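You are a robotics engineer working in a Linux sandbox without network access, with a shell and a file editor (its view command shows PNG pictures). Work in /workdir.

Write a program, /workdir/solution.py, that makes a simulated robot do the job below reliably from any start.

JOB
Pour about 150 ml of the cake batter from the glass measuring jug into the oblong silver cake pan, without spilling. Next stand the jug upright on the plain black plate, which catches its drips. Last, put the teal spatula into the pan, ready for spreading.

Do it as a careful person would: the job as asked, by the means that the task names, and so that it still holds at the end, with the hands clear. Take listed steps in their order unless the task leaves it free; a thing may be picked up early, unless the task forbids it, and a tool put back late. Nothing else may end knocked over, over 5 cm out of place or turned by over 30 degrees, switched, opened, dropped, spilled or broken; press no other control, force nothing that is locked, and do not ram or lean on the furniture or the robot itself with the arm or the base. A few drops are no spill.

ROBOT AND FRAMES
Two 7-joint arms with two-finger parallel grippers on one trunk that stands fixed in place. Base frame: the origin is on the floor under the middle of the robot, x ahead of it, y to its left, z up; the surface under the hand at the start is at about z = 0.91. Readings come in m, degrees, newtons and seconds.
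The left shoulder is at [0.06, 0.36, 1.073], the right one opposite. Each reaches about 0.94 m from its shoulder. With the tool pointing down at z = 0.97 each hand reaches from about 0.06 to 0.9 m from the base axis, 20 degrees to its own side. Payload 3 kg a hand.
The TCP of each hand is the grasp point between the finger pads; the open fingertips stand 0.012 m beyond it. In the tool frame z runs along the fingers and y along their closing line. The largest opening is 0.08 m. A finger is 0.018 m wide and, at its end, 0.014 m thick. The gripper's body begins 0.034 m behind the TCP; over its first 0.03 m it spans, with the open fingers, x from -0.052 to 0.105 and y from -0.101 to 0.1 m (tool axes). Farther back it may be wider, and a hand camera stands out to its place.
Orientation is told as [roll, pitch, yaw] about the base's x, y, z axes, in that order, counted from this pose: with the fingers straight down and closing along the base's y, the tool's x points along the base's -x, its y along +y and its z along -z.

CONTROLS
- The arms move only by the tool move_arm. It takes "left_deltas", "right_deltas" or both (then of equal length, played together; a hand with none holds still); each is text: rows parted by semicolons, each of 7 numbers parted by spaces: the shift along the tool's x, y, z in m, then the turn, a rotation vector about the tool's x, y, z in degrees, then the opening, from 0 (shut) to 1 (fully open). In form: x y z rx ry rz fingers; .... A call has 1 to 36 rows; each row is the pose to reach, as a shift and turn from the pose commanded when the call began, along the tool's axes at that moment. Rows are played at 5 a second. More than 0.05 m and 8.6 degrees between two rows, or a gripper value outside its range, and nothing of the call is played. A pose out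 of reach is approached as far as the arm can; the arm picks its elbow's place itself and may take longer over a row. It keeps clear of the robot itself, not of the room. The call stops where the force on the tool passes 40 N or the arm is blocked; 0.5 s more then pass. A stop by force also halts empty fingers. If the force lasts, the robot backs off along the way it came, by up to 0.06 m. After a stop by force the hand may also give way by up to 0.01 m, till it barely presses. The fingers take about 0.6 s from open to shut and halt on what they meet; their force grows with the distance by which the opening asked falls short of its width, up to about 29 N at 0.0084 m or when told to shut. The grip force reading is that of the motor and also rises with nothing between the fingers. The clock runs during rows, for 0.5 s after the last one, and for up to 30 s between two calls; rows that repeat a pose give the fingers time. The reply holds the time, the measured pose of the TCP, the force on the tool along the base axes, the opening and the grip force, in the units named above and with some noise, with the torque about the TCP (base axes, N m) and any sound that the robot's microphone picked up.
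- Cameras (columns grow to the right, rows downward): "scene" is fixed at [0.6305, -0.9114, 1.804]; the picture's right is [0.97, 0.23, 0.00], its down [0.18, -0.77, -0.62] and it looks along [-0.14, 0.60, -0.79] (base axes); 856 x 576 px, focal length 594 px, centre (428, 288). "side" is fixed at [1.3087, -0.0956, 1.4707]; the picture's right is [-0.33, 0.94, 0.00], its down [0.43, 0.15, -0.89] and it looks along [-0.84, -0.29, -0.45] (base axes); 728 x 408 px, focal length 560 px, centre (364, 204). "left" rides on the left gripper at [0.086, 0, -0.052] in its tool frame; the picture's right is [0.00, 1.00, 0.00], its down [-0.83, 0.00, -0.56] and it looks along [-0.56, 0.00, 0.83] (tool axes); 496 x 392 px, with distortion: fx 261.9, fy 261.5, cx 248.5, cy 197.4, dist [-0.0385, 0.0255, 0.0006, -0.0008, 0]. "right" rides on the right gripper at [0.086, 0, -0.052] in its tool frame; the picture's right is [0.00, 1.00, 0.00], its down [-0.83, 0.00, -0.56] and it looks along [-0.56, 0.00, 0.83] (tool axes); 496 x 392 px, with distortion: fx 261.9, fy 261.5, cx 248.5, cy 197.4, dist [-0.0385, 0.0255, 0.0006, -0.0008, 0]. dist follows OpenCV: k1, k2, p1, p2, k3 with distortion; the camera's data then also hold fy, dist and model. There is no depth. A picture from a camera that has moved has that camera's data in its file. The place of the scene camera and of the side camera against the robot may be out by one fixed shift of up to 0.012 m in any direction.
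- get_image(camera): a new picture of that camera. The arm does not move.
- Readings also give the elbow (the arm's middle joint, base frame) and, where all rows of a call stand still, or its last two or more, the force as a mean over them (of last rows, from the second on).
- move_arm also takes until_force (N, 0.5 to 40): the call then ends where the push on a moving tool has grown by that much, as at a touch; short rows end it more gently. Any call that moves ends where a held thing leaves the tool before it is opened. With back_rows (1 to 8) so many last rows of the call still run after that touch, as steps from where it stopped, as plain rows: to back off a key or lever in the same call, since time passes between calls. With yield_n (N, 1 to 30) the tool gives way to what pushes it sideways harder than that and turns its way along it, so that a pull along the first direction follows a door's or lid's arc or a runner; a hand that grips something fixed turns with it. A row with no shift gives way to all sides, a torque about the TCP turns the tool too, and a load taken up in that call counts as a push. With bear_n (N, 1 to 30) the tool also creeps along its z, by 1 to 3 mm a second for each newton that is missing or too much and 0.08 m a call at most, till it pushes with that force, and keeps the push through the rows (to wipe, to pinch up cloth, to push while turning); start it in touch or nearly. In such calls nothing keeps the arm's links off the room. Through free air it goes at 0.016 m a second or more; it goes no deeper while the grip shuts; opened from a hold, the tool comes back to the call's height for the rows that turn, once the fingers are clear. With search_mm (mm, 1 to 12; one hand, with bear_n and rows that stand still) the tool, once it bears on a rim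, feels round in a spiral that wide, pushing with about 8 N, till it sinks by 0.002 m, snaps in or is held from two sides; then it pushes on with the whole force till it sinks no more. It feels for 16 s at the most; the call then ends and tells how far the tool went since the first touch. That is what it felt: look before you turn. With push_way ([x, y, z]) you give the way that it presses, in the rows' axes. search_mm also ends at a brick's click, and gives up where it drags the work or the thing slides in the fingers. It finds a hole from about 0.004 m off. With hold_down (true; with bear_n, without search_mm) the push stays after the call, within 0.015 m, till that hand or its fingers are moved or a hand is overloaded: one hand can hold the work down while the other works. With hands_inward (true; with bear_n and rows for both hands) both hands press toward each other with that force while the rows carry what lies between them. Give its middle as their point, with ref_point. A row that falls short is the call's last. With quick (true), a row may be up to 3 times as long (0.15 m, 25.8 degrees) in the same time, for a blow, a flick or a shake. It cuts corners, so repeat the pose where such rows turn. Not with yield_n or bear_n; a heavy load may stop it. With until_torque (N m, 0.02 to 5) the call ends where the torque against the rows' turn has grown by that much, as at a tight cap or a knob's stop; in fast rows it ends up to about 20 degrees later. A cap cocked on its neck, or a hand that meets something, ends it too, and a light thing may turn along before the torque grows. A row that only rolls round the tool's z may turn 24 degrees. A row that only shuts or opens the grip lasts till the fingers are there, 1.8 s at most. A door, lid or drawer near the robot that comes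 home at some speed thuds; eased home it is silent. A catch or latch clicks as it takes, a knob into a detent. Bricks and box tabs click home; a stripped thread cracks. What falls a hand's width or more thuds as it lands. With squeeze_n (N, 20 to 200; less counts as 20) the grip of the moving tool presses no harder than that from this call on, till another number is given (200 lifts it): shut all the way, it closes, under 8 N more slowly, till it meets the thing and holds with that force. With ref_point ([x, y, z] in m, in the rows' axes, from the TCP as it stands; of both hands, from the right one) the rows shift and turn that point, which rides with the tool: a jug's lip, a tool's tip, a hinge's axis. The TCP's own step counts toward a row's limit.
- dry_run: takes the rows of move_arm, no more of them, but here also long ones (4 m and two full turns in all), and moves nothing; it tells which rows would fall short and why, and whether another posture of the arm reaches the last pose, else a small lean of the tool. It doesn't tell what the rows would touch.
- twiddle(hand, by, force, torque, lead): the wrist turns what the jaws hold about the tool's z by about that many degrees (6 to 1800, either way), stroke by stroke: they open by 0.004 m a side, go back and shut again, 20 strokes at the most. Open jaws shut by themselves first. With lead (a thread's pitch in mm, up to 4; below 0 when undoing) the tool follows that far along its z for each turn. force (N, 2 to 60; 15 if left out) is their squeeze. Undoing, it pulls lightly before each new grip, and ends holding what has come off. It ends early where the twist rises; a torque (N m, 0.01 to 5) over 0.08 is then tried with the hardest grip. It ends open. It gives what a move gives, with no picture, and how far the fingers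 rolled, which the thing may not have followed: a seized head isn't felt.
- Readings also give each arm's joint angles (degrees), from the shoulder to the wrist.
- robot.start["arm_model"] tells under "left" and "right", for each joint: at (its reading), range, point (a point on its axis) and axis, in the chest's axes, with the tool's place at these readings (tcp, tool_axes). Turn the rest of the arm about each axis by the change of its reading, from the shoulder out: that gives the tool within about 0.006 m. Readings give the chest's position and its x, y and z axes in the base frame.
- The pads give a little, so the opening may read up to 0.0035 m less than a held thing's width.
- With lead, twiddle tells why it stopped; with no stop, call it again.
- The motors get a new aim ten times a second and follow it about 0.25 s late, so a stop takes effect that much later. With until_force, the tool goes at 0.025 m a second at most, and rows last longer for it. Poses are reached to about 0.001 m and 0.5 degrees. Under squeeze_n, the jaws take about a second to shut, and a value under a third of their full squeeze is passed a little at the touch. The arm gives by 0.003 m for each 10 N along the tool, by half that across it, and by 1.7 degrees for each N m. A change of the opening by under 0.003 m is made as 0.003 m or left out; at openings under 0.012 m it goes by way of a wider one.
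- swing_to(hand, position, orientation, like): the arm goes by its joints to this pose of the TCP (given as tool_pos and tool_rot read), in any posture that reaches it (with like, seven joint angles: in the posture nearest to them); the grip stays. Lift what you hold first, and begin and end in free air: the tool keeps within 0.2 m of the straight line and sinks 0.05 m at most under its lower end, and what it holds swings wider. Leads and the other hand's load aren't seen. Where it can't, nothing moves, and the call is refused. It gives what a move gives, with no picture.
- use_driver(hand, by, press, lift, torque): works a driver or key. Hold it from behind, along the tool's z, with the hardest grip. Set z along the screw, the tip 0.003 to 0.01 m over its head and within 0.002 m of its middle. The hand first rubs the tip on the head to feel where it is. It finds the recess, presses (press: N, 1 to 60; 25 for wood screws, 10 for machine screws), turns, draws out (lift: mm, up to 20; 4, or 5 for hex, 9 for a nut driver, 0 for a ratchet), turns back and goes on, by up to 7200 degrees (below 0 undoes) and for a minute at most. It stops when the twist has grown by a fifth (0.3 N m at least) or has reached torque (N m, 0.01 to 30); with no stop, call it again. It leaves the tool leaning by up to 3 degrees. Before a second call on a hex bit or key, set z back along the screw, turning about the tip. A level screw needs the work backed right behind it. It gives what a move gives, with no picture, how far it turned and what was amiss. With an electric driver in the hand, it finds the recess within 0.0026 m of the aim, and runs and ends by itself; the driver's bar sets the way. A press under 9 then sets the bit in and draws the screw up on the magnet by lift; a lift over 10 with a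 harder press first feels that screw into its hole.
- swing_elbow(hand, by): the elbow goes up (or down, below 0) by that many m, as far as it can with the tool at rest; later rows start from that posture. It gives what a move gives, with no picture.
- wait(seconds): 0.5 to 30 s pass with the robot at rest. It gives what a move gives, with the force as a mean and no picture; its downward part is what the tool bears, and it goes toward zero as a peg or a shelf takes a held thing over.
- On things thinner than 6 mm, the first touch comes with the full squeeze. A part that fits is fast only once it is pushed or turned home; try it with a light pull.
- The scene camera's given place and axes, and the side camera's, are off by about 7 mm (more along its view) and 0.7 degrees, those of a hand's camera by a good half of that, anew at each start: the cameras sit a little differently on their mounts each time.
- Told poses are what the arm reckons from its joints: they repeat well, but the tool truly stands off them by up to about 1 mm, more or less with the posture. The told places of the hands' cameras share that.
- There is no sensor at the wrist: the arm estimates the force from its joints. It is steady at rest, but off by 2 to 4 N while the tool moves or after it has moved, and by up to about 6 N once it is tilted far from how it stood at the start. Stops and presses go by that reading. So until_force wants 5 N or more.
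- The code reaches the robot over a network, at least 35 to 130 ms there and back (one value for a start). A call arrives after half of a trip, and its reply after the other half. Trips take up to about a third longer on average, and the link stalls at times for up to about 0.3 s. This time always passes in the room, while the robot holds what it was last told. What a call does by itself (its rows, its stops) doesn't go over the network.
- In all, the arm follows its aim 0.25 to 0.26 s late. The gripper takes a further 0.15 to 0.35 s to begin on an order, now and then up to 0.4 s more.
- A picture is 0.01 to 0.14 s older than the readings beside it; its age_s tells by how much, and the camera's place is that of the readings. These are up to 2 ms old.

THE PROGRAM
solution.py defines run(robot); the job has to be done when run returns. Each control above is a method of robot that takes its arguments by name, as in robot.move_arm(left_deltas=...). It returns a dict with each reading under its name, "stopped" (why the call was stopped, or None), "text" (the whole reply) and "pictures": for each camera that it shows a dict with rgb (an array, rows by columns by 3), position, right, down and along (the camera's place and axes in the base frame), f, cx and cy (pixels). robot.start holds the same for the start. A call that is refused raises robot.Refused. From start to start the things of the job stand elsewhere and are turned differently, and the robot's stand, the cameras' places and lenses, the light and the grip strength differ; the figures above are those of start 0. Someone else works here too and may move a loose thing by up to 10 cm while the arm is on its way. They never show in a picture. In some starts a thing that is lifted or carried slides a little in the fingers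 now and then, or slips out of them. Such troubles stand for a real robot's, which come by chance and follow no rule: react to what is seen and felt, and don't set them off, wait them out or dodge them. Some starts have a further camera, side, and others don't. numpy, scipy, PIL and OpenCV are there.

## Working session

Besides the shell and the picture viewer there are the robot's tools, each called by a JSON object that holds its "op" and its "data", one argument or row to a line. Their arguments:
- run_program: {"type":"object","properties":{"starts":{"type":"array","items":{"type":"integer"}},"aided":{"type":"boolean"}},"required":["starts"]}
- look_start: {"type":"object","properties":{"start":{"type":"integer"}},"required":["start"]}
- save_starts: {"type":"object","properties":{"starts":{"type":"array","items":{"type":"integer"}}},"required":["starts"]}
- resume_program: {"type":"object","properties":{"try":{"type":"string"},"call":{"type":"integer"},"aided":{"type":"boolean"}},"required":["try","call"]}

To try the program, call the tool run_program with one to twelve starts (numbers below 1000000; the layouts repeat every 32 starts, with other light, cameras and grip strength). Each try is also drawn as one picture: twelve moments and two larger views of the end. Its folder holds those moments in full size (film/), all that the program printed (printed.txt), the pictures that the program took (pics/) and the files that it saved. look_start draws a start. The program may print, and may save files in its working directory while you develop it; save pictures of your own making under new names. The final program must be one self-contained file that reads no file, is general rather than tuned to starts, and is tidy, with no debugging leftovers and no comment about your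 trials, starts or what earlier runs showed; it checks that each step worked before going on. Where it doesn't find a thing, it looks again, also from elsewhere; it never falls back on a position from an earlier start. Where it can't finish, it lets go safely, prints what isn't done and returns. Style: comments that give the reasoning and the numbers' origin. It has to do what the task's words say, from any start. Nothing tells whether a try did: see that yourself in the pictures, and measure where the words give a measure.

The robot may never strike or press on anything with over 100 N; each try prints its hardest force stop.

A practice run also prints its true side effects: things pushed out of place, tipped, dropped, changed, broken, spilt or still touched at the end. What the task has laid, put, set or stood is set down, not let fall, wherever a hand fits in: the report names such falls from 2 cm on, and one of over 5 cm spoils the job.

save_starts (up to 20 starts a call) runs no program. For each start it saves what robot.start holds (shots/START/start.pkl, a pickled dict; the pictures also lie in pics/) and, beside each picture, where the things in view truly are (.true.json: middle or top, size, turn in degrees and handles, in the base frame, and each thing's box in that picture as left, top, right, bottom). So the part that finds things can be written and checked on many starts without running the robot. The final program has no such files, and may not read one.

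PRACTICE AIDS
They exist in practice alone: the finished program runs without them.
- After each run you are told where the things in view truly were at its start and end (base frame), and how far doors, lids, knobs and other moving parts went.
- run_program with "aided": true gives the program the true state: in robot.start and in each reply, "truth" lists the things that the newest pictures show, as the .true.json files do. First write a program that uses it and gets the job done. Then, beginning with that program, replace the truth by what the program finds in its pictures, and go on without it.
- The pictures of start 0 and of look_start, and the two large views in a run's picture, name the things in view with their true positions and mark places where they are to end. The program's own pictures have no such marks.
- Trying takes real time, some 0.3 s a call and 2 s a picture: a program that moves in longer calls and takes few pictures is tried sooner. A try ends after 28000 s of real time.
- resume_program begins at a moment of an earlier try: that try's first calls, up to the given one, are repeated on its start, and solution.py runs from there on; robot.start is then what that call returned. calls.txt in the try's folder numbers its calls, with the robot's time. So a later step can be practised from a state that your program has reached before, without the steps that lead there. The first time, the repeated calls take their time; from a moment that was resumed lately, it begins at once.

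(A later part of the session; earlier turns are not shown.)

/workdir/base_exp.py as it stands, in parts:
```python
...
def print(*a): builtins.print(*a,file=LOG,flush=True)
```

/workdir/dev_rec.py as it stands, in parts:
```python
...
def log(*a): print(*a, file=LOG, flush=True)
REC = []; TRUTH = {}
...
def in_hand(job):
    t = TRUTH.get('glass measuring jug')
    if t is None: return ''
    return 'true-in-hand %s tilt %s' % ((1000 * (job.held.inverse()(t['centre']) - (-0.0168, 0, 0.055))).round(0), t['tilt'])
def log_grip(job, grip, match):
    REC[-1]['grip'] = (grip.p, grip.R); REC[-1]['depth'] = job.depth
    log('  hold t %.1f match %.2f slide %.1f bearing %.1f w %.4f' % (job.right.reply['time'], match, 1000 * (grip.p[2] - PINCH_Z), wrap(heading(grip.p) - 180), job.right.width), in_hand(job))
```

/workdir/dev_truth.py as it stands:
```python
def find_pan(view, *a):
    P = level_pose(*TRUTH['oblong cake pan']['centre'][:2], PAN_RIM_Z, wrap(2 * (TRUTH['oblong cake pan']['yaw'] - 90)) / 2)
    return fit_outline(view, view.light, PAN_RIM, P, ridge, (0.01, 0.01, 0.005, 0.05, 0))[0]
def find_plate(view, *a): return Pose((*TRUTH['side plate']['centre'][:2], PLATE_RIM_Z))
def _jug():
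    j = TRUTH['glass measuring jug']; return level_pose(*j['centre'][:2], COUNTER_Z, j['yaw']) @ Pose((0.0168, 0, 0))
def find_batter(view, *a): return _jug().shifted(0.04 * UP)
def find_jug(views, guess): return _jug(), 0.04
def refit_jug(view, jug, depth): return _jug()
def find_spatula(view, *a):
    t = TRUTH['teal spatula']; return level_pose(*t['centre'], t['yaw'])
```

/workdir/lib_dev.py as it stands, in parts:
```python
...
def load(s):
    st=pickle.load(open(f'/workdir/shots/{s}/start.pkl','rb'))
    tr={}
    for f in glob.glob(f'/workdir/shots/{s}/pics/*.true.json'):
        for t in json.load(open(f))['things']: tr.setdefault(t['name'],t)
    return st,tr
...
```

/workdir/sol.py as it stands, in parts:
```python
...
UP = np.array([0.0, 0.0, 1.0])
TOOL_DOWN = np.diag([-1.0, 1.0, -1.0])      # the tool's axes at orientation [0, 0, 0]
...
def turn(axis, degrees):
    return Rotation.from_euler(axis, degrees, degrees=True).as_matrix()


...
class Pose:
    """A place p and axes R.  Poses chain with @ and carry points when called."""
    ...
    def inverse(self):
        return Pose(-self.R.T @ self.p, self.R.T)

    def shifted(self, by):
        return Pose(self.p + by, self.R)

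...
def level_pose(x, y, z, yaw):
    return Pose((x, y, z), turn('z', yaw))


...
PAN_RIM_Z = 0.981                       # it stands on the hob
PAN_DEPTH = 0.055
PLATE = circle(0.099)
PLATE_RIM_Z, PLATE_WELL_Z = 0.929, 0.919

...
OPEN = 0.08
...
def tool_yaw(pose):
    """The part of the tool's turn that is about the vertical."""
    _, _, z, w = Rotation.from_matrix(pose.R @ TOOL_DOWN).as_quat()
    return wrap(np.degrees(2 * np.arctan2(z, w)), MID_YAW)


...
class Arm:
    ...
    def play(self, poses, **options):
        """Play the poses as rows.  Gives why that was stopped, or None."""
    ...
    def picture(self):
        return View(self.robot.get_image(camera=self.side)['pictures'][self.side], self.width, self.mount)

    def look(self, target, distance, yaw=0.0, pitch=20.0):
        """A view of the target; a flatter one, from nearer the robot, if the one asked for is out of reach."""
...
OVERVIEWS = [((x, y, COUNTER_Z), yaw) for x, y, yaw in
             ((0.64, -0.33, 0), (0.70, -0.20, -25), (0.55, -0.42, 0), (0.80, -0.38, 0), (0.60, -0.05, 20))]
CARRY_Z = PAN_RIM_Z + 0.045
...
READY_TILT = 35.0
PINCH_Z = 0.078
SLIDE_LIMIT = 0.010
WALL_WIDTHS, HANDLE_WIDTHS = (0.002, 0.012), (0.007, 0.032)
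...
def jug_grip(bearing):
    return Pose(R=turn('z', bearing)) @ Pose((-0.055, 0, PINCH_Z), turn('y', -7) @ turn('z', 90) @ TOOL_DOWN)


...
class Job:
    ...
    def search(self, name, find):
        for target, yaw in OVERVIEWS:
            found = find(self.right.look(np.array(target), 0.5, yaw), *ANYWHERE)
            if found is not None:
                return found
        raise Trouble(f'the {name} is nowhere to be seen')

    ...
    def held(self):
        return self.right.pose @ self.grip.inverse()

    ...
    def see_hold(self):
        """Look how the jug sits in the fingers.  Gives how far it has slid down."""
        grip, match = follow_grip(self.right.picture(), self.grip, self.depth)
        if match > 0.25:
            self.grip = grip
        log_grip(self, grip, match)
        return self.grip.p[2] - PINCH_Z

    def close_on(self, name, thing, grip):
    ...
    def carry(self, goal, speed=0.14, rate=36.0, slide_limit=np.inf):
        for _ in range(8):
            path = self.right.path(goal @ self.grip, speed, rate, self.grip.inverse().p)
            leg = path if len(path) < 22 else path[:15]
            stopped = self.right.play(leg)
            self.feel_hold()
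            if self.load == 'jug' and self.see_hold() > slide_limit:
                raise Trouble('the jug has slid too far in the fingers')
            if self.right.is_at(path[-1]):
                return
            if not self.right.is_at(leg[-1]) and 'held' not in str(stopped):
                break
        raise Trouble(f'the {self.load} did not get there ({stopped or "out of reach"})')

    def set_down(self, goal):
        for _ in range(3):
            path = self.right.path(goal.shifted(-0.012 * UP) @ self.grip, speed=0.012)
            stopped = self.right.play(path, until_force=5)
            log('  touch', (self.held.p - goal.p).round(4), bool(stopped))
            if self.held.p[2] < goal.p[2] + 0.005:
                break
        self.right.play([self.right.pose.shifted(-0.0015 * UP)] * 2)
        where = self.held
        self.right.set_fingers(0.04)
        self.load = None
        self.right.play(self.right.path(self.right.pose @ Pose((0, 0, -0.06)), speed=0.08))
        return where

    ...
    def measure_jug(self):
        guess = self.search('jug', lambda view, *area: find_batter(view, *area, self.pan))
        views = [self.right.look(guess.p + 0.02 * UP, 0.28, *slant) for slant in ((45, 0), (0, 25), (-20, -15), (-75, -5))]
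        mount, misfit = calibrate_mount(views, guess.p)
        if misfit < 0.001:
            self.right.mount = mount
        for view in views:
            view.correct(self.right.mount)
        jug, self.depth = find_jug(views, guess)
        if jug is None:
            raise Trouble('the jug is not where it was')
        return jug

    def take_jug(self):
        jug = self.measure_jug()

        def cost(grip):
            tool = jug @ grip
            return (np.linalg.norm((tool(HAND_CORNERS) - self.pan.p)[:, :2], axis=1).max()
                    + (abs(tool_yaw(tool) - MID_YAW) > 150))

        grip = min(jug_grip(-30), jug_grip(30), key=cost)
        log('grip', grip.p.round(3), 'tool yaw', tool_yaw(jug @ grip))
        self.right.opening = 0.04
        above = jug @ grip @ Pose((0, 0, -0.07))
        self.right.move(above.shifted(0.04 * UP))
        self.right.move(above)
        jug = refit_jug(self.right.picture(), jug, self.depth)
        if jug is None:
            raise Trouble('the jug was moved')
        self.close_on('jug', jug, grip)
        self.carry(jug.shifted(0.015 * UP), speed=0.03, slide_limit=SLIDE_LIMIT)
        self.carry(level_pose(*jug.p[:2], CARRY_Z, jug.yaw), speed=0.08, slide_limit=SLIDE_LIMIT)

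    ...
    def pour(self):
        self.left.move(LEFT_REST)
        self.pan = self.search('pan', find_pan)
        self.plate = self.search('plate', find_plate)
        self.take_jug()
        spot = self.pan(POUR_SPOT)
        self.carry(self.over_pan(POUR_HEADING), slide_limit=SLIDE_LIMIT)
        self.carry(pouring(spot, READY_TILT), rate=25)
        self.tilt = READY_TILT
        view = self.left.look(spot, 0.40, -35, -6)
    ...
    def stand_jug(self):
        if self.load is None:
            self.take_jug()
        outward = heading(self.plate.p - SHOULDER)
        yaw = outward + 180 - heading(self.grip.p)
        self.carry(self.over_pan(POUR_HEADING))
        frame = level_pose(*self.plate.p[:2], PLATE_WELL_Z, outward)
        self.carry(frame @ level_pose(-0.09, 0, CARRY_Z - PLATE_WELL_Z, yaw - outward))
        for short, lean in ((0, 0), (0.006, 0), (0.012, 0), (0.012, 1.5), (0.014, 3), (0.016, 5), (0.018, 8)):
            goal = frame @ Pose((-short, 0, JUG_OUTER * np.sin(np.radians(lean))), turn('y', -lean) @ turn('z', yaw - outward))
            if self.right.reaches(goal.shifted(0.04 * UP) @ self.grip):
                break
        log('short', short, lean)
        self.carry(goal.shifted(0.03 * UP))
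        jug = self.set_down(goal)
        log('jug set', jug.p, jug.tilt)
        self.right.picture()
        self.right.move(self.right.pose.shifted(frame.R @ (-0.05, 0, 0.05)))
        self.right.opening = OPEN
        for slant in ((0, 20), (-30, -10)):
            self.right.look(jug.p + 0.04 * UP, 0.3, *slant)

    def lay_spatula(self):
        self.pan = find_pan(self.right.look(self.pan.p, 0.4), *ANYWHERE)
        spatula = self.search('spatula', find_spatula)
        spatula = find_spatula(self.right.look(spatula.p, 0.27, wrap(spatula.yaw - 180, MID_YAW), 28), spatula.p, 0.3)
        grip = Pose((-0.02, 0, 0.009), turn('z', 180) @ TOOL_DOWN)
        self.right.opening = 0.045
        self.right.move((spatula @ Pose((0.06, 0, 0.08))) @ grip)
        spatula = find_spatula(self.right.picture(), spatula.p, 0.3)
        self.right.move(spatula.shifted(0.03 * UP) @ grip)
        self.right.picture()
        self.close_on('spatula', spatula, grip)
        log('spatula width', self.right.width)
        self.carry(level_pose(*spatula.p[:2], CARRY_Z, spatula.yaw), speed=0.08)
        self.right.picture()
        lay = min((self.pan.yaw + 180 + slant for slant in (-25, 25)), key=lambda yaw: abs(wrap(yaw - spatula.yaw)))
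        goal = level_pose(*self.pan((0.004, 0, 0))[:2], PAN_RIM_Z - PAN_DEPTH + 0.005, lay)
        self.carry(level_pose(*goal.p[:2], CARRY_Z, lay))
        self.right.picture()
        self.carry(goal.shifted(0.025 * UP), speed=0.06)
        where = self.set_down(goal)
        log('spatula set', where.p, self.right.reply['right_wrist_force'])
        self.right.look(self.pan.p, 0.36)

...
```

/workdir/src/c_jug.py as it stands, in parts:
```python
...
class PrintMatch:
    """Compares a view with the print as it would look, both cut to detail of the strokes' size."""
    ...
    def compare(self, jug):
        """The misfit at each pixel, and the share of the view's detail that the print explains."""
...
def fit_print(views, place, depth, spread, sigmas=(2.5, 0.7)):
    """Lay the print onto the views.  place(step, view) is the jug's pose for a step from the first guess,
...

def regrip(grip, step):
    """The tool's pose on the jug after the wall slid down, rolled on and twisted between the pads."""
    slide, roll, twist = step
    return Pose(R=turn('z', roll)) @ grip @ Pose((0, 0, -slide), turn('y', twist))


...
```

View /workdir/pics/v.png

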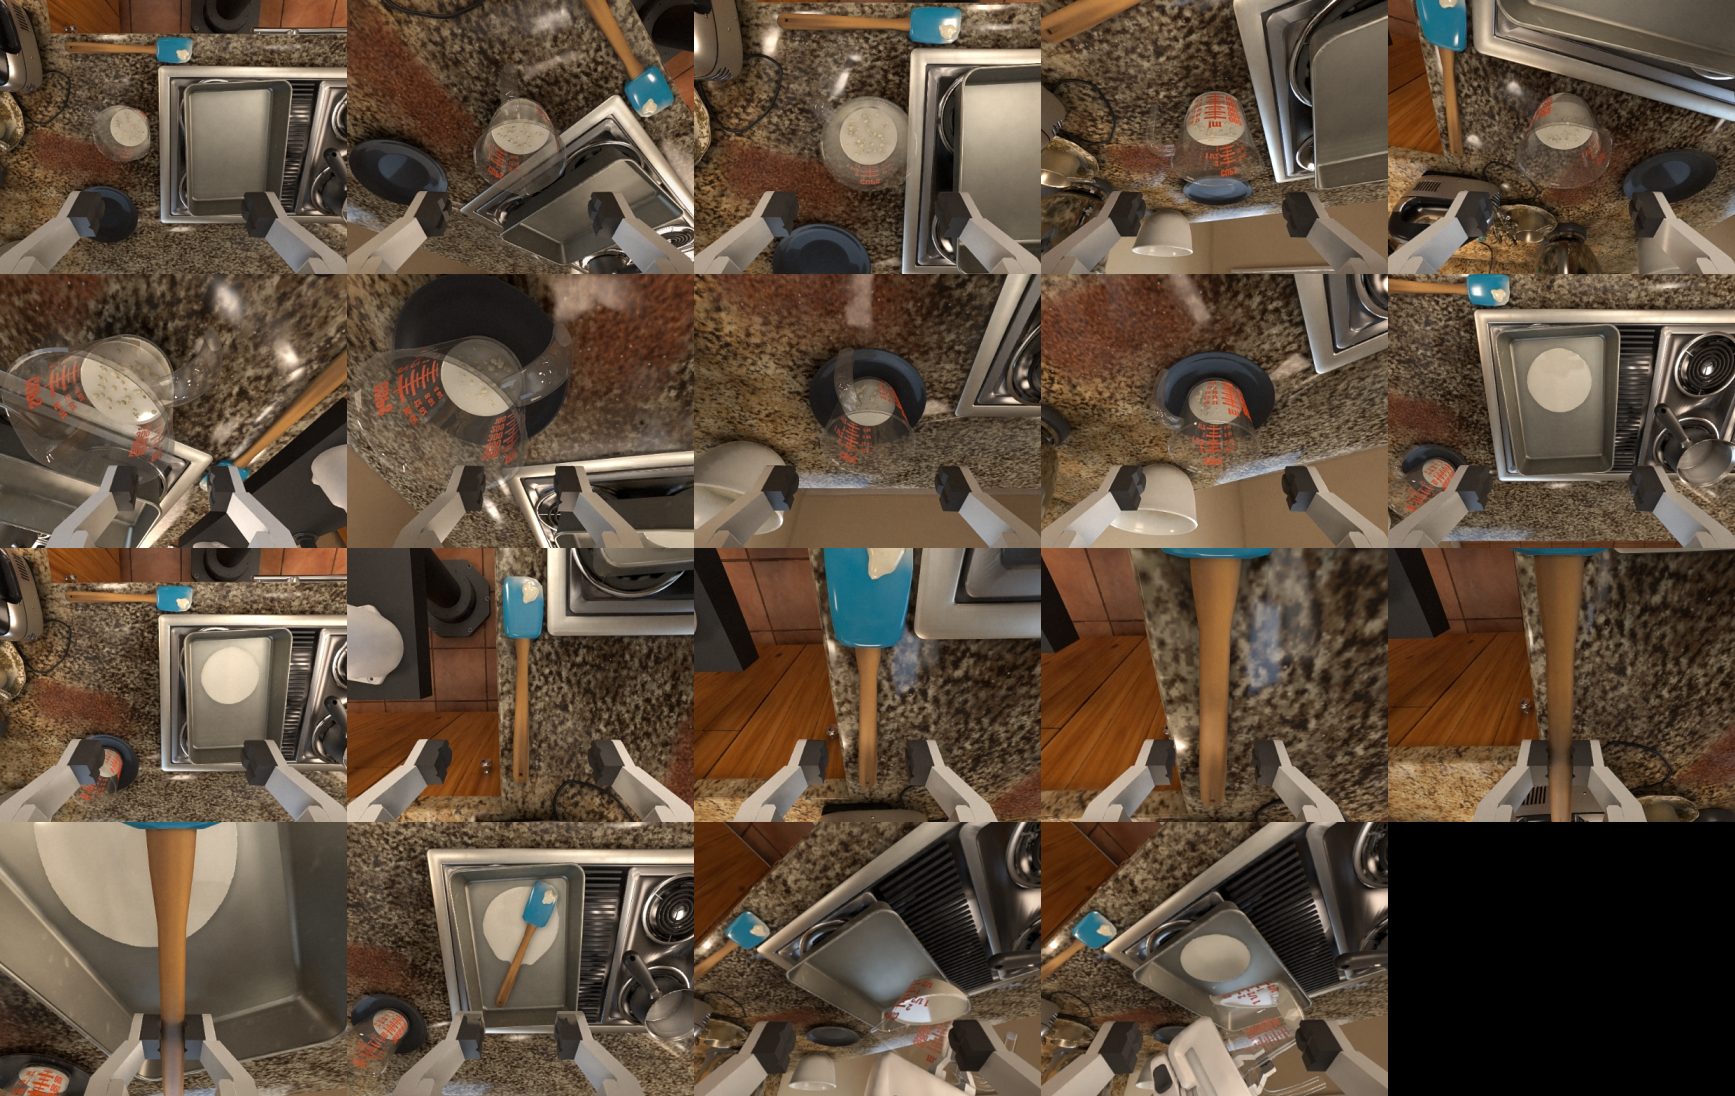

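```bash
cd /workdir; python - <<'E'
import re
s=open('src/c_jug.py').read()
s=s[:s.index('def regrip')]+'''def jug_grip(bearing, slide=0.0, twist=0.0):
    """The tool's pose on the jug: it pinches the wall so many degrees beside the handle, leaning as the
    wall does.  At 0.078 m the hand just clears the rim; the wall may have slid down and twisted since."""
    on_wall = Pose((-0.055, 0, 0.078), turn('y', -7) @ turn('z', 90) @ TOOL_DOWN)
    return Pose(R=turn('z', bearing)) @ on_wall @ Pose((0, 0, -slide), turn('y', twist))


def follow_grip(view, seat, depth):
    """How the held jug sits in the fingers (jug_grip's arguments, last seen as seat), and the print's match."""
    def place(step, view):
        return view.tool @ jug_grip(*(seat + step)).inverse()

    # The bars repeat every 8 mm, so the whole length of the pads is searched before the fit.
    seat = seat * (1, 0, 1)
    coarse = PrintMatch(view, place((0, 0.008, 0), view), depth, 3.0)
    steps = [(roll, slide, 0) for slide in np.arange(-0.003, 0.025, 0.003) for roll in (-2, 2)]
    seat = seat + max(steps, key=lambda step: coarse.compare(place(step, view))[1])
    step, match = fit_print([view], place, depth, (4, 0.003, 2), (2.5,))
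    return seat + step, match
'''
open('src/c_jug.py','w').write(s)
s=open('src/f_job.py').read()
s=re.sub(r"def jug_grip\(bearing\):\n.*\n\n\n","",s)
s=s.replace("PINCH_Z = 0.078\n","PINCH_BEARING = 34.0\n")
s=s.replace('''        grip, match = follow_grip(self.right.picture(), self.grip, self.depth)
        if match > 0.25:
            self.grip = grip
        log_grip(self, grip, match)
        return self.grip.p[2] - PINCH_Z
''','''        seat, match = follow_grip(self.right.picture(), self.seat, self.depth)
        if match > 0.45:
            self.seat, self.grip = seat, jug_grip(*seat)
        log_grip(self, seat, match)
        return self.seat[1]
''')
s=s.replace("if self.load == 'jug' and self.see_hold()","if self.load == 'jug' and self.held.tilt < 12 and self.see_hold()")
s=s.replace('''        def cost(grip):
            tool = jug @ grip
''','''        def cost(bearing):
            tool = jug @ jug_grip(bearing)
''').replace('''        grip = min(jug_grip(-30), jug_grip(30), key=cost)
''','''        self.seat = np.array([min(-PINCH_BEARING, PINCH_BEARING, key=cost), 0, 0])
        grip = jug_grip(*self.seat)
''')
s=s.replace("        self.see_hold()\n        self.left.move","        self.left.move")
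s=s.replace('''        for _ in range(3):
            path = self.right.path(goal.shifted(-0.012 * UP) @ self.grip, speed=0.012)
            stopped = self.right.play(path, until_force=5)
            log('  touch', (self.held.p - goal.p).round(4), bool(stopped))
            if self.held.p[2] < goal.p[2] + 0.005:
                break
''','''        for _ in range(4):
            before = self.held.p[2]
            path = self.right.path(goal.shifted(-0.02 * UP) @ self.grip, speed=0.012)
            stopped = self.right.play(path, until_force=5)
            log('  touch', (self.held.p - goal.p).round(4), bool(stopped))
            if self.held.p[2] < goal.p[2] + 0.004 or self.held.p[2] > before - 0.0015:
                break
''')
s=s.replace('''        for target, yaw in OVERVIEWS:
''','''        self.right.opening = 0.0
        for target, yaw in OVERVIEWS:
''')
s=s.replace("        views = [self.right.look(guess","        self.right.opening = OPEN\n        views = [self.right.look(guess")
s=s.replace('''        spatula = find_spatula(self.right.look(spatula.p''','''        self.right.opening = 0.045
        spatula = find_spatula(self.right.look(spatula.p''').replace("TOOL_DOWN)\n        self.right.opening = 0.045\n","TOOL_DOWN)\n")
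s=s.replace("for slant in (-25, 25)","for slant in (-23, 23)")
s=s.replace('''        goal = level_pose(*self.pan((0.004, 0, 0))[:2], PAN_RIM_Z - PAN_DEPTH + 0.005, lay)
        self.carry(level_pose(*goal.p[:2], CARRY_Z, lay))
''','''        goal = level_pose(*self.pan((0.021, 0, 0))[:2], PAN_RIM_Z - PAN_DEPTH + 0.007, lay) @ Pose((0.02, 0, 0))
        self.carry(level_pose(*goal.p[:2], CARRY_Z + 0.06, lay))
''')
open('src/f_job.py','w').write(s)
s=open('src/d_things.py').read().replace("0.929, 0.919","0.929, 0.916"); open('src/d_things.py','w').write(s)
s=open('dev_rec.py').read()
s=s[:s.index('def log_grip')]+'''def log_grip(job, seat, match):
    REC[-1]['grip'] = seat; REC[-1]['depth'] = job.depth
    log('  hold t %.1f match %.2f slide %.1f bearing %.1f twist %.1f w %.4f' % (job.right.reply['time'], match, 1000 * seat[1], seat[0], seat[2], job.right.width), in_hand(job))
'''
open('dev_rec.py','w').write(s)
E
./build.sh; cat sol.py dev_rec.py dev_truth.py > solution.py; python -c "import solution"; rm -f log.txt
```

```text
(no output)
```

{"op": "run_program", "data": {
  "starts": [0,1,2,3,5,6,7,10,12,13],
  "aided": true
}}

```text
start 0: the program ran to its end; ended at 166 s after 166 calls; force stops 0; side effects: cake pan was pushed out of place; picture: runs/019_start0/film.png
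truly, at the start (base frame, m): glass measuring jug middle [0.545, -0.444, 0.965], turned -96.0 degrees; oblong cake pan middle [0.615, -0.182, 0.953], turned 93.0 degrees; side plate middle [0.738, -0.484, 0.92], turned -96.0 degrees; teal spatula middle [0.367, -0.445, 0.915], turned 89.0 degrees; hand mixer speed slider middle [0.405, -0.693, 1.065], slid to 0.0 (shut 0.0, open 0.012); beater eject button middle [0.374, -0.695, 1.064], slid to -0.0 (shut 0.0, open 0.004); hand mixer middle [0.37, -0.704, 0.985], turned 94.0 degrees
truly, at the end (base frame, m): glass measuring jug middle [0.721, -0.49, 0.971], turned 23.0 degrees; oblong cake pan middle [0.691, -0.14, 0.952], turned 99.0 degrees; side plate middle [0.738, -0.484, 0.92], turned -96.0 degrees; teal spatula middle [0.689, -0.139, 0.932], turned 166.0 degrees; far left burner knob middle [0.485, 0.319, 0.926], turned to 0.0 degrees (shut 0.0, open 200.0); milk pan middle [0.69, 0.115, 0.973], turned -135.0 degrees; far right burner knob middle [0.583, 0.319, 0.926], turned to 0.0 degrees (shut 0.0, open 200.0)
truly, parts that move: hand mixer speed slider slides from 0 (shut) to 12 (open) mm: 0 at the start, 0 to 0 on the way, 0 at the end; beater eject button slides from 0 (shut) to 4 (open) mm: -0 at the start, -0 to -0 on the way, -0 at the end; far left burner knob turns from 0 (shut) to 200 (open) degrees: 0 at the start, 0 to 0 on the way, 0 at the end; far right burner knob turns from 0 (shut) to 200 (open) degrees: 0 at the start, 0 to 0 on the way, 0 at the end; oven temperature dial turns from 0 (shut) to 260 (open) degrees: 0 at the start, 0 to 0 on the way, 0 at the end; top peninsula drawer slides from 0 (shut) to 475 (open) mm: 0 at the start, 0 to 0 on the way, 0 at the end; second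 peninsula drawer slides from 0 (shut) to 475 (open) mm: 0 at the start, 0 to 0 on the way, 0 at the end; stand mixer whisk turns from 0 (shut) to 360 (open) degrees: 0 at the start, 0 to 0 on the way, 0 at the end
the spatula is not between the fingers

start 1: the program ran to its end; ended at 153 s after 148 calls; force stops 0; side effects: none; picture: runs/019_start1/film.png
truly, at the start (base frame, m): glass measuring jug middle [0.637, -0.557, 0.965], turned -83.0 degrees; oblong cake pan middle [0.665, -0.182, 0.953], turned 93.0 degrees; side plate middle [0.868, -0.487, 0.92], turned -174.0 degrees; teal spatula middle [0.413, -0.464, 0.915], turned -93.0 degrees; beater eject button middle [0.424, -0.695, 1.064], slid to -0.0 (shut 0.0, open 0.004); hand mixer speed slider middle [0.455, -0.692, 1.065], slid to 0.0 (shut 0.0, open 0.012); hand mixer middle [0.42, -0.704, 0.985], turned 95.0 degrees
truly, at the end (base frame, m): glass measuring jug middle [0.852, -0.495, 0.971], turned 25.0 degrees; oblong cake pan middle [0.665, -0.182, 0.953], turned 93.0 degrees; side plate middle [0.868, -0.487, 0.92], turned -174.0 degrees; teal spatula middle [0.667, -0.189, 0.933], turned -154.0 degrees
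truly, parts that move: beater eject button slides from 0 (shut) to 4 (open) mm: -0 at the start, -0 to -0 on the way, -0 at the end; hand mixer speed slider slides from 0 (shut) to 12 (open) mm: 0 at the start, 0 to 0 on the way, 0 at the end; far left burner knob turns from 0 (shut) to 200 (open) degrees: 0 at the start, 0 to 0 on the way, 0 at the end; stand mixer whisk turns from 0 (shut) to 360 (open) degrees: 0 at the start, 0 to 0 on the way, 0 at the end; top peninsula drawer slides from 0 (shut) to 475 (open) mm: 0 at the start, 0 to 0 on the way, 0 at the end; oven temperature dial turns from 0 (shut) to 260 (open) degrees: 0 at the start, 0 to 0 on the way, 0 at the end; second peninsula drawer slides from 0 (shut) to 475 (open) mm: 0 at the start, 0 to 0 on the way, 0 at the end

start 2: the program ran to its end; ended at 147 s after 161 calls; force stops 1, the hardest at 40 N; side effects: none; picture: runs/019_start2/film.png
truly, at the start (base frame, m): glass measuring jug middle [0.719, -0.412, 0.965], turned 105.0 degrees; oblong cake pan middle [0.715, -0.082, 0.953], turned 93.0 degrees; side plate middle [0.953, -0.427, 0.92], turned -107.0 degrees; teal spatula middle [0.465, -0.331, 0.915], turned -90.0 degrees; hand mixer speed slider middle [0.505, -0.593, 1.065], slid to 0.0 (shut 0.0, open 0.012); beater eject button middle [0.474, -0.595, 1.064], slid to -0.0 (shut 0.0, open 0.004); hand mixer middle [0.47, -0.604, 0.985], turned 94.0 degrees; measuring spoon middle [0.566, -0.679, 0.929], turned -65.0 degrees
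truly, at the end (base frame, m): glass measuring jug middle [0.922, -0.435, 0.971], turned 30.0 degrees; oblong cake pan middle [0.716, -0.083, 0.953], turned 93.0 degrees; side plate middle [0.953, -0.427, 0.92], turned -107.0 degrees; teal spatula middle [0.718, -0.09, 0.933], turned -154.0 degrees
truly, parts that move: hand mixer speed slider slides from 0 (shut) to 12 (open) mm: 0 at the start, 0 to 0 on the way, 0 at the end; beater eject button slides from 0 (shut) to 4 (open) mm: -0 at the start, -0 to -0 on the way, -0 at the end; stand mixer whisk turns from 0 (shut) to 360 (open) degrees: 0 at the start, 0 to 0 on the way, 0 at the end; top peninsula drawer slides from 0 (shut) to 475 (open) mm: 0 at the start, 0 to 0 on the way, 0 at the end; oven temperature dial turns from 0 (shut) to 260 (open) degrees: 0 at the start, 0 to 0 on the way, 0 at the end

start 3: the program ran to its end; ended at 141 s after 153 calls; force stops 0; side effects: none; picture: runs/019_start3/film.png
truly, at the start (base frame, m): glass measuring jug middle [0.605, -0.456, 0.965], turned -91.0 degrees; oblong cake pan middle [0.665, -0.132, 0.953], turned 93.0 degrees; side plate middle [0.888, -0.506, 0.92], turned -98.0 degrees; teal spatula middle [0.417, -0.394, 0.915], turned 89.0 degrees; beater eject button middle [0.424, -0.645, 1.064], slid to -0.0 (shut 0.0, open 0.004); hand mixer speed slider middle [0.455, -0.642, 1.065], slid to 0.0 (shut 0.0, open 0.012); hand mixer middle [0.42, -0.654, 0.985], turned 95.0 degrees; measuring spoon middle [0.516, -0.728, 0.929], turned -65.0 degrees
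truly, at the end (base frame, m): glass measuring jug middle [0.87, -0.513, 0.971], turned 24.0 degrees; oblong cake pan middle [0.665, -0.132, 0.953], turned 93.0 degrees; side plate middle [0.888, -0.506, 0.92], turned -98.0 degrees; teal spatula middle [0.666, -0.122, 0.933], turned 160.0 degrees; far left burner knob middle [0.535, 0.369, 0.926], turned to 0.0 degrees (shut 0.0, open 200.0)
truly, parts that move: beater eject button slides from 0 (shut) to 4 (open) mm: -0 at the start, -0 to -0 on the way, -0 at the end; hand mixer speed slider slides from 0 (shut) to 12 (open) mm: 0 at the start, 0 to 0 on the way, 0 at the end; far left burner knob turns from 0 (shut) to 200 (open) degrees: 0 at the start, 0 to 0 on the way, 0 at the end; stand mixer whisk turns from 0 (shut) to 360 (open) degrees: 0 at the start, 0 to 0 on the way, 0 at the end; oven temperature dial turns from 0 (shut) to 260 (open) degrees: 0 at the start, 0 to 0 on the way, 0 at the end

start 5: the program ran to its end; ended at 132 s after 151 calls; force stops 0; side effects: none; picture: runs/019_start5/film.png
truly, at the start (base frame, m): glass measuring jug middle [0.594, -0.364, 0.965], turned -125.0 degrees; oblong cake pan middle [0.665, -0.082, 0.953], turned 93.0 degrees; side plate middle [0.868, -0.389, 0.92], turned -177.0 degrees; teal spatula middle [0.417, -0.344, 0.915], turned 89.0 degrees; beater eject button middle [0.424, -0.595, 1.064], slid to -0.0 (shut 0.0, open 0.004); hand mixer speed slider middle [0.455, -0.592, 1.065], slid to 0.0 (shut 0.0, open 0.012); hand mixer middle [0.42, -0.604, 0.985], turned 95.0 degrees; measuring spoon middle [0.516, -0.678, 0.929], turned -65.0 degrees
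truly, at the end (base frame, m): glass measuring jug middle [0.853, -0.378, 0.971], turned -36.0 degrees; oblong cake pan middle [0.665, -0.081, 0.953], turned 93.0 degrees; side plate middle [0.868, -0.389, 0.92], turned -177.0 degrees; teal spatula middle [0.667, -0.073, 0.933], turned 160.0 degrees; far left burner knob middle [0.535, 0.419, 0.926], turned to 0.0 degrees (shut 0.0, open 200.0)
truly, parts that move: beater eject button slides from 0 (shut) to 4 (open) mm: -0 at the start, -0 to -0 on the way, -0 at the end; hand mixer speed slider slides from 0 (shut) to 12 (open) mm: 0 at the start, 0 to 0 on the way, 0 at the end; far left burner knob turns from 0 (shut) to 200 (open) degrees: 0 at the start, 0 to 0 on the way, 0 at the end; top peninsula drawer slides from 0 (shut) to 475 (open) mm: 0 at the start, 0 to 0 on the way, 0 at the end; second peninsula drawer slides from 0 (shut) to 475 (open) mm: 0 at the start, 0 to 0 on the way, 0 at the end; oven temperature dial turns from 0 (shut) to 260 (open) degrees: 0 at the start, 0 to 0 on the way, 0 at the end; far right burner knob turns from 0 (shut) to 200 (open) degrees: 0 at the start, 0 to 0 on the way, 0 at the end; near right burner knob turns from 0 (shut) to 200 (open) degrees: 0 at the start, 0 to 0 on the way, 0 at the end

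start 6: the program ran to its end; ended at 158 s after 147 calls; force stops 0; side effects: none; picture: runs/019_start6/film.png
truly, at the start (base frame, m): glass measuring jug middle [0.537, -0.442, 0.965], turned 105.0 degrees; oblong cake pan middle [0.615, -0.132, 0.953], turned 93.0 degrees; side plate middle [0.809, -0.454, 0.92], turned 124.0 degrees; teal spatula middle [0.367, -0.395, 0.915], turned 89.0 degrees; beater eject button middle [0.374, -0.645, 1.064], slid to -0.0 (shut 0.0, open 0.004); hand mixer speed slider middle [0.405, -0.643, 1.065], slid to 0.0 (shut 0.0, open 0.012); hand mixer middle [0.37, -0.654, 0.985], turned 94.0 degrees; measuring spoon middle [0.466, -0.729, 0.929], turned -65.0 degrees
truly, at the end (base frame, m): glass measuring jug middle [0.793, -0.461, 0.971], turned 26.0 degrees; oblong cake pan middle [0.615, -0.132, 0.953], turned 93.0 degrees; side plate middle [0.809, -0.454, 0.92], turned 124.0 degrees; teal spatula middle [0.613, -0.123, 0.933], turned 160.0 degrees
truly, parts that move: beater eject button slides from 0 (shut) to 4 (open) mm: -0 at the start, -0 to -0 on the way, -0 at the end; hand mixer speed slider slides from 0 (shut) to 12 (open) mm: 0 at the start, 0 to 0 on the way, 0 at the end; far left burner knob turns from 0 (shut) to 200 (open) degrees: 0 at the start, 0 to 0 on the way, 0 at the end; far right burner knob turns from 0 (shut) to 200 (open) degrees: 0 at the start, 0 to 0 on the way, 0 at the end; oven temperature dial turns from 0 (shut) to 260 (open) degrees: 0 at the start, 0 to 0 on the way, 0 at the end; top peninsula drawer slides from 0 (shut) to 475 (open) mm: 0 at the start, 0 to 0 on the way, 0 at the end; second peninsula drawer slides from 0 (shut) to 475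 (open) mm: 0 at the start, 0 to 0 on the way, 0 at the end; stand mixer whisk turns from 0 (shut) to 360 (open) degrees: 0 at the start, 0 to 0 on the way, 0 at the end

start 7: the program ran to its end; ended at 143 s after 149 calls; force stops 0; side effects: none; picture: runs/019_start7/film.png
truly, at the start (base frame, m): glass measuring jug middle [0.57, -0.464, 0.965], turned -89.0 degrees; oblong cake pan middle [0.665, -0.132, 0.953], turned 93.0 degrees; side plate middle [0.782, -0.524, 0.92], turned 77.0 degrees; teal spatula middle [0.418, -0.412, 0.915], turned 88.0 degrees; hand mixer speed slider middle [0.455, -0.642, 1.065], slid to 0.0 (shut 0.0, open 0.012); beater eject button middle [0.424, -0.645, 1.064], slid to -0.0 (shut 0.0, open 0.004); hand mixer middle [0.42, -0.654, 0.985], turned 95.0 degrees; measuring spoon middle [0.516, -0.728, 0.929], turned -65.0 degrees; ornate teaspoon middle [0.505, -0.791, 0.931], turned -25.0 degrees; large measuring cup middle [0.624, -0.753, 0.942], turned 61.0 degrees; leaf-patterned plate middle [0.586, -0.772, 0.922], turned 100.0 degrees; steel beater middle [0.505, -0.778, 0.942], turned 11.0 degrees
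truly, at the end (base frame, m): glass measuring jug middle [0.765, -0.531, 0.971], turned 21.0 degrees; oblong cake pan middle [0.665, -0.132, 0.953], turned 93.0 degrees; side plate middle [0.782, -0.524, 0.92], turned 77.0 degrees; teal spatula middle [0.668, -0.124, 0.933], turned 160.0 degrees; far left burner knob middle [0.535, 0.369, 0.926], turned to 0.0 degrees (shut 0.0, open 200.0)
truly, parts that move: hand mixer speed slider slides from 0 (shut) to 12 (open) mm: 0 at the start, 0 to 0 on the way, 0 at the end; beater eject button slides from 0 (shut) to 4 (open) mm: -0 at the start, -0 to -0 on the way, -0 at the end; far left burner knob turns from 0 (shut) to 200 (open) degrees: 0 at the start, 0 to 0 on the way, 0 at the end; top peninsula drawer slides from 0 (shut) to 475 (open) mm: 0 at the start, 0 to 0 on the way, 0 at the end; second peninsula drawer slides from 0 (shut) to 475 (open) mm: 0 at the start, 0 to 0 on the way, 0 at the end; oven temperature dial turns from 0 (shut) to 260 (open) degrees: 0 at the start, 0 to 0 on the way, 0 at the end; stand mixer whisk turns from 0 (shut) to 360 (open) degrees: 0 at the start, 0 to 0 on the way, 0 at the end

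start 10: the program ran to its end; ended at 141 s after 149 calls; force stops 0; side effects: none; picture: runs/019_start10/film.png
truly, at the start (base frame, m): glass measuring jug middle [0.592, -0.42, 0.965], turned -152.0 degrees; oblong cake pan middle [0.665, -0.132, 0.953], turned 93.0 degrees; side plate middle [0.908, -0.459, 0.92], turned 92.0 degrees; teal spatula middle [0.417, -0.394, 0.915], turned 89.0 degrees; beater eject button middle [0.424, -0.645, 1.064], slid to -0.0 (shut 0.0, open 0.004); hand mixer speed slider middle [0.455, -0.642, 1.065], slid to 0.0 (shut 0.0, open 0.012); hand mixer middle [0.42, -0.654, 0.985], turned 95.0 degrees
truly, at the end (base frame, m): glass measuring jug middle [0.891, -0.464, 0.971], turned 27.0 degrees; oblong cake pan middle [0.665, -0.132, 0.953], turned 93.0 degrees; side plate middle [0.908, -0.459, 0.92], turned 92.0 degrees; teal spatula middle [0.667, -0.123, 0.933], turned 160.0 degrees
truly, parts that move: beater eject button slides from 0 (shut) to 4 (open) mm: -0 at the start, -0 to -0 on the way, -0 at the end; hand mixer speed slider slides from 0 (shut) to 12 (open) mm: 0 at the start, 0 to 0 on the way, 0 at the end; far left burner knob turns from 0 (shut) to 200 (open) degrees: 0 at the start, 0 to 0 on the way, 0 at the end; top peninsula drawer slides from 0 (shut) to 475 (open) mm: 0 at the start, 0 to 0 on the way, 0 at the end; second peninsula drawer slides from 0 (shut) to 475 (open) mm: 0 at the start, 0 to 0 on the way, 0 at the end; oven temperature dial turns from 0 (shut) to 260 (open) degrees: 0 at the start, 0 to 0 on the way, 0 at the end; stand mixer whisk turns from 0 (shut) to 360 (open) degrees: 0 at the start, 0 to 0 on the way, 0 at the end

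start 12: the program ran to its end; ended at 146 s after 148 calls; force stops 1, the hardest at 40 N; side effects: none; picture: runs/019_start12/film.png
truly, at the start (base frame, m): glass measuring jug middle [0.581, -0.466, 0.965], turned -43.0 degrees; oblong cake pan middle [0.665, -0.182, 0.953], turned 93.0 degrees; side plate middle [0.861, -0.484, 0.92], turned 14.0 degrees; teal spatula middle [0.417, -0.445, 0.915], turned 89.0 degrees; beater eject button middle [0.424, -0.695, 1.064], slid to -0.0 (shut 0.0, open 0.004); hand mixer speed slider middle [0.455, -0.693, 1.065], slid to 0.0 (shut 0.0, open 0.012); hand mixer middle [0.42, -0.704, 0.985], turned 94.0 degrees; oven temperature dial middle [0.355, 0.008, 0.81], turned to 0.0 degrees (shut 0.0, open 260.0)
truly, at the end (base frame, m): glass measuring jug middle [0.844, -0.49, 0.971], turned 25.0 degrees; oblong cake pan middle [0.665, -0.182, 0.953], turned 93.0 degrees; side plate middle [0.861, -0.484, 0.92], turned 14.0 degrees; teal spatula middle [0.667, -0.174, 0.933], turned 160.0 degrees
truly, parts that move: beater eject button slides from 0 (shut) to 4 (open) mm: -0 at the start, -0 to -0 on the way, -0 at the end; hand mixer speed slider slides from 0 (shut) to 12 (open) mm: 0 at the start, 0 to 0 on the way, 0 at the end; oven temperature dial turns from 0 (shut) to 260 (open) degrees: 0 at the start, 0 to 0 on the way, 0 at the end; far left burner knob turns from 0 (shut) to 200 (open) degrees: 0 at the start, 0 to 0 on the way, 0 at the end; top peninsula drawer slides from 0 (shut) to 475 (open) mm: 0 at the start, 0 to 0 on the way, 0 at the end; second peninsula drawer slides from 0 (shut) to 475 (open) mm: 0 at the start, 0 to 0 on the way, 0 at the end; stand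 mixer whisk turns from 0 (shut) to 360 (open) degrees: 0 at the start, 0 to 0 on the way, 0 at the end

start 13: the program ran to its end; ended at 145 s after 143 calls; force stops 1, the hardest at 40 N; side effects: none; picture: runs/019_start13/film.png
truly, at the start (base frame, m): glass measuring jug middle [0.515, -0.483, 0.965], turned 15.0 degrees; oblong cake pan middle [0.615, -0.132, 0.953], turned 93.0 degrees; side plate middle [0.782, -0.42, 0.92], turned -167.0 degrees; teal spatula middle [0.367, -0.395, 0.915], turned 89.0 degrees; hand mixer speed slider middle [0.405, -0.643, 1.065], slid to 0.0 (shut 0.0, open 0.012); beater eject button middle [0.374, -0.645, 1.064], slid to -0.0 (shut 0.0, open 0.004); hand mixer middle [0.37, -0.654, 0.985], turned 94.0 degrees; measuring spoon middle [0.466, -0.729, 0.929], turned -65.0 degrees
truly, at the end (base frame, m): glass measuring jug middle [0.765, -0.425, 0.971], turned 29.0 degrees; oblong cake pan middle [0.616, -0.131, 0.953], turned 93.0 degrees; side plate middle [0.782, -0.42, 0.92], turned -167.0 degrees; teal spatula middle [0.617, -0.122, 0.933], turned 161.0 degrees; far left burner knob middle [0.485, 0.369, 0.926], turned to 0.0 degrees (shut 0.0, open 200.0); far right burner knob middle [0.583, 0.369, 0.926], turned to 0.0 degrees (shut 0.0, open 200.0)
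truly, parts that move: hand mixer speed slider slides from 0 (shut) to 12 (open) mm: 0 at the start, 0 to 0 on the way, 0 at the end; beater eject button slides from 0 (shut) to 4 (open) mm: -0 at the start, -0 to -0 on the way, -0 at the end; far left burner knob turns from 0 (shut) to 200 (open) degrees: 0 at the start, 0 to 0 on the way, 0 at the end; far right burner knob turns from 0 (shut) to 200 (open) degrees: 0 at the start, 0 to 0 on the way, 0 at the end; top peninsula drawer slides from 0 (shut) to 475 (open) mm: 0 at the start, 0 to 0 on the way, 0 at the end; second peninsula drawer slides from 0 (shut) to 475 (open) mm: 0 at the start, 0 to 0 on the way, 0 at the end; oven temperature dial turns from 0 (shut) to 260 (open) degrees: 0 at the start, 0 to 0 on the way, 0 at the end
```

```bash
cd /workdir; grep -v '^pour' runs/019_start0/log.txt | cut -c1-260; for s in 2 12 13; do echo start $s; grep -B1 -A1 'STOP' runs/019_start$s/log.txt | grep -v "changed by as much" | cut -c1-330; done; grep -h final runs/019_start*/log.txt; python - <<'E'
from lib_dev import *
R=pickle.load(open('runs/019_start0/rec.pkl','rb')); last={}
for i,r in enumerate(R):
    for n in ('oblong cake pan','teal spatula'):
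        p=r['truth'].get(n,{}).get('centre')
        if p!=last.get(n): print(i,r['tag'],r['time'],n,p,r['truth'][n]['yaw']); last[n]=p
E
```

```text
grip [-0.046  0.031  0.078] tool yaw -40.00000000000003
  hold t 29.9 match 0.68 slide -0.1 bearing -32.7 twist 0.1 w 0.0037 true-in-hand [-1.  1. -0.] tilt 1
  hold t 32.7 match 0.72 slide 0.2 bearing -32.8 twist -0.1 w 0.0037 true-in-hand [-1.  0.  0.] tilt 1
  hold t 36.1 match 0.64 slide 0.2 bearing -32.7 twist 0.3 w 0.0037 true-in-hand [-1.  0.  0.] tilt 1
final r 75.2 share 1.00 V 151.7
  hold t 78.1 match 0.64 slide -0.1 bearing -32.8 twist 0.0 w 0.0037 true-in-hand [-1.  0. -0.] tilt 0
  hold t 83.5 match 0.75 slide -0.1 bearing -32.8 twist -0.1 w 0.0037 true-in-hand [-2.  1. -0.] tilt 1
short 0 0
  hold t 86.3 match 0.73 slide -0.1 bearing -32.7 twist -0.1 w 0.0037 true-in-hand [-2.  0. -1.] tilt 1
  STOP right 90.8 stopped in row 17 (right hand): the force on the tool changed by as much as was asked; the commanded pose now lies on the row's line, as far along as the tool got {'until_force': 5} [ 0.6842 -0.4738  0.9941] 0.0037 [-1.5, -0.8, -4.9] []
  touch [0.0009 0.0001 0.0007] True
jug set [ 0.73910536 -0.48367355  0.91655776] 0.7098773229229065
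spatula width 0.0129
  STOP right 128.9 stopped in row 10 (right hand): the held thing left the tool; the commanded pose is now the measured one {} [ 0.6363 -0.1801  0.9873] 0.0 [-2.3, -0.5, -0.4] []
TROUBLE the spatula is not between the fingers
spatula width 0.0126
  STOP right 156.8 stopped in row 7 (right hand): the force on the tool changed by as much as was asked; the commanded pose now lies on the row's line, as far along as the tool got {'until_force': 5} [ 0.7118 -0.1363  0.9606] 0.0062 [-1.9, 0.4, 5.5] []
  touch [-0.0002  0.0008  0.0187] True
  STOP right 158.1 stopped in row 4 (right hand): the force on the tool changed by as much as was asked; the commanded pose now lies on the row's line, as far along as the tool got {'until_force': 5} [ 0.712  -0.1359  0.9617] 0.006 [-1.0, 1.1, 1.0] []
  touch [0.     0.0013 0.0198] True
spatula set [ 0.69246243 -0.1308734   0.95277021] [-2.8, 1.1, -0.5]
start 2
  hold t 94.2 match 0.75 slide 3.5 bearing -34.6 twist 0.9 w 0.0037 true-in-hand [-1.  1.  2.] tilt 2
  touch [-0.0008  0.0008 -0.0022] True
--
spatula width 0.0122
  touch [0.0001 0.0002 0.0002] True
  STOP right 143.0 stopped in row 1 (right hand): the force on the tool passed its limit at 40 N (the readings are from after the stop); the commanded pose is now the measured one {} [ 0.736  -0.0804  0.9407] 0.0338 [-1.5, -1.8, 3.3] []
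spatula set [ 0.71908282 -0.08915136  0.93326516] [0.6, -0.2, -0.2]
start 12
  hold t 92.8 match 0.79 slide -0.3 bearing -32.7 twist -0.4 w 0.0038 true-in-hand [-1.  0. -1.] tilt 1
  touch [-0.      0.0011  0.0021] True
--
spatula width 0.0126
  touch [ 0.0004 -0.0004  0.    ] True
  STOP right 141.3 stopped in row 1 (right hand): the force on the tool passed its limit at 40 N (the readings are from after the stop); the commanded pose is now the measured one {} [ 0.6855 -0.1807  0.941 ] 0.0313 [-0.5, -0.7, 1.3] []
spatula set [ 0.66795984 -0.17371384  0.93300001] [1.3, -0.3, 1.6]
start 13
  hold t 91.1 match 0.76 slide -3.9 bearing -32.6 twist -1.3 w 0.0038 true-in-hand [-1.  1. -5.] tilt 2
  touch [0.0001 0.001  0.0056] True
  touch [0.0001 0.0012 0.0055] True
--
spatula width 0.0123
  touch [-0.     -0.0003  0.0002] True
  STOP right 141.3 stopped in row 1 (right hand): the force on the tool passed its limit at 40 N (the readings are from after the stop); the commanded pose is now the measured one {} [ 0.6357 -0.1311  0.9409] 0.0388 [0.1, -0.2, 0.9] []
spatula set [ 0.61721438 -0.12406971  0.93323493] [0.8, -0.8, 0.3]
final r 75.2 share 1.00 V 151.7
final r 74.5 share 0.99 V 148.7
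final r 75.2 share 1.00 V 151.4
final r 75.3 share 1.00 V 152.0
final r 75.3 share 1.00 V 152.0
final r 75.1 share 1.00 V 151.0
final r 75.3 share 0.97 V 151.9
final r 75.2 share 1.00 V 151.5
final r 75.7 share 0.99 V 153.5
final r 75.5 share 1.00 V 152.7
0 pour/search 4.5 oblong cake pan [0.615, -0.182, 0.953] 93.0
0 pour/search 4.5 teal spatula [0.367, -0.445, 0.915] 89.0
50 lay_spatula 122.4 teal spatula [0.366, -0.444, 1.025] 89.0
51 lay_spatula 126.3 oblong cake pan [0.691, -0.14, 0.952] 99.0
51 lay_spatula 126.3 teal spatula [0.622, -0.178, 1.066] 167.0
52 lay_spatula 136.2 teal spatula [0.617, -0.175, 0.966] 159.0
57 lay_spatula 150.0 teal spatula [0.616, -0.175, 1.027] 159.0
58 lay_spatula 151.8 teal spatula [0.693, -0.133, 1.086] 165.0
59 lay_spatula 165.8 teal spatula [0.689, -0.139, 0.932] 166.0
```

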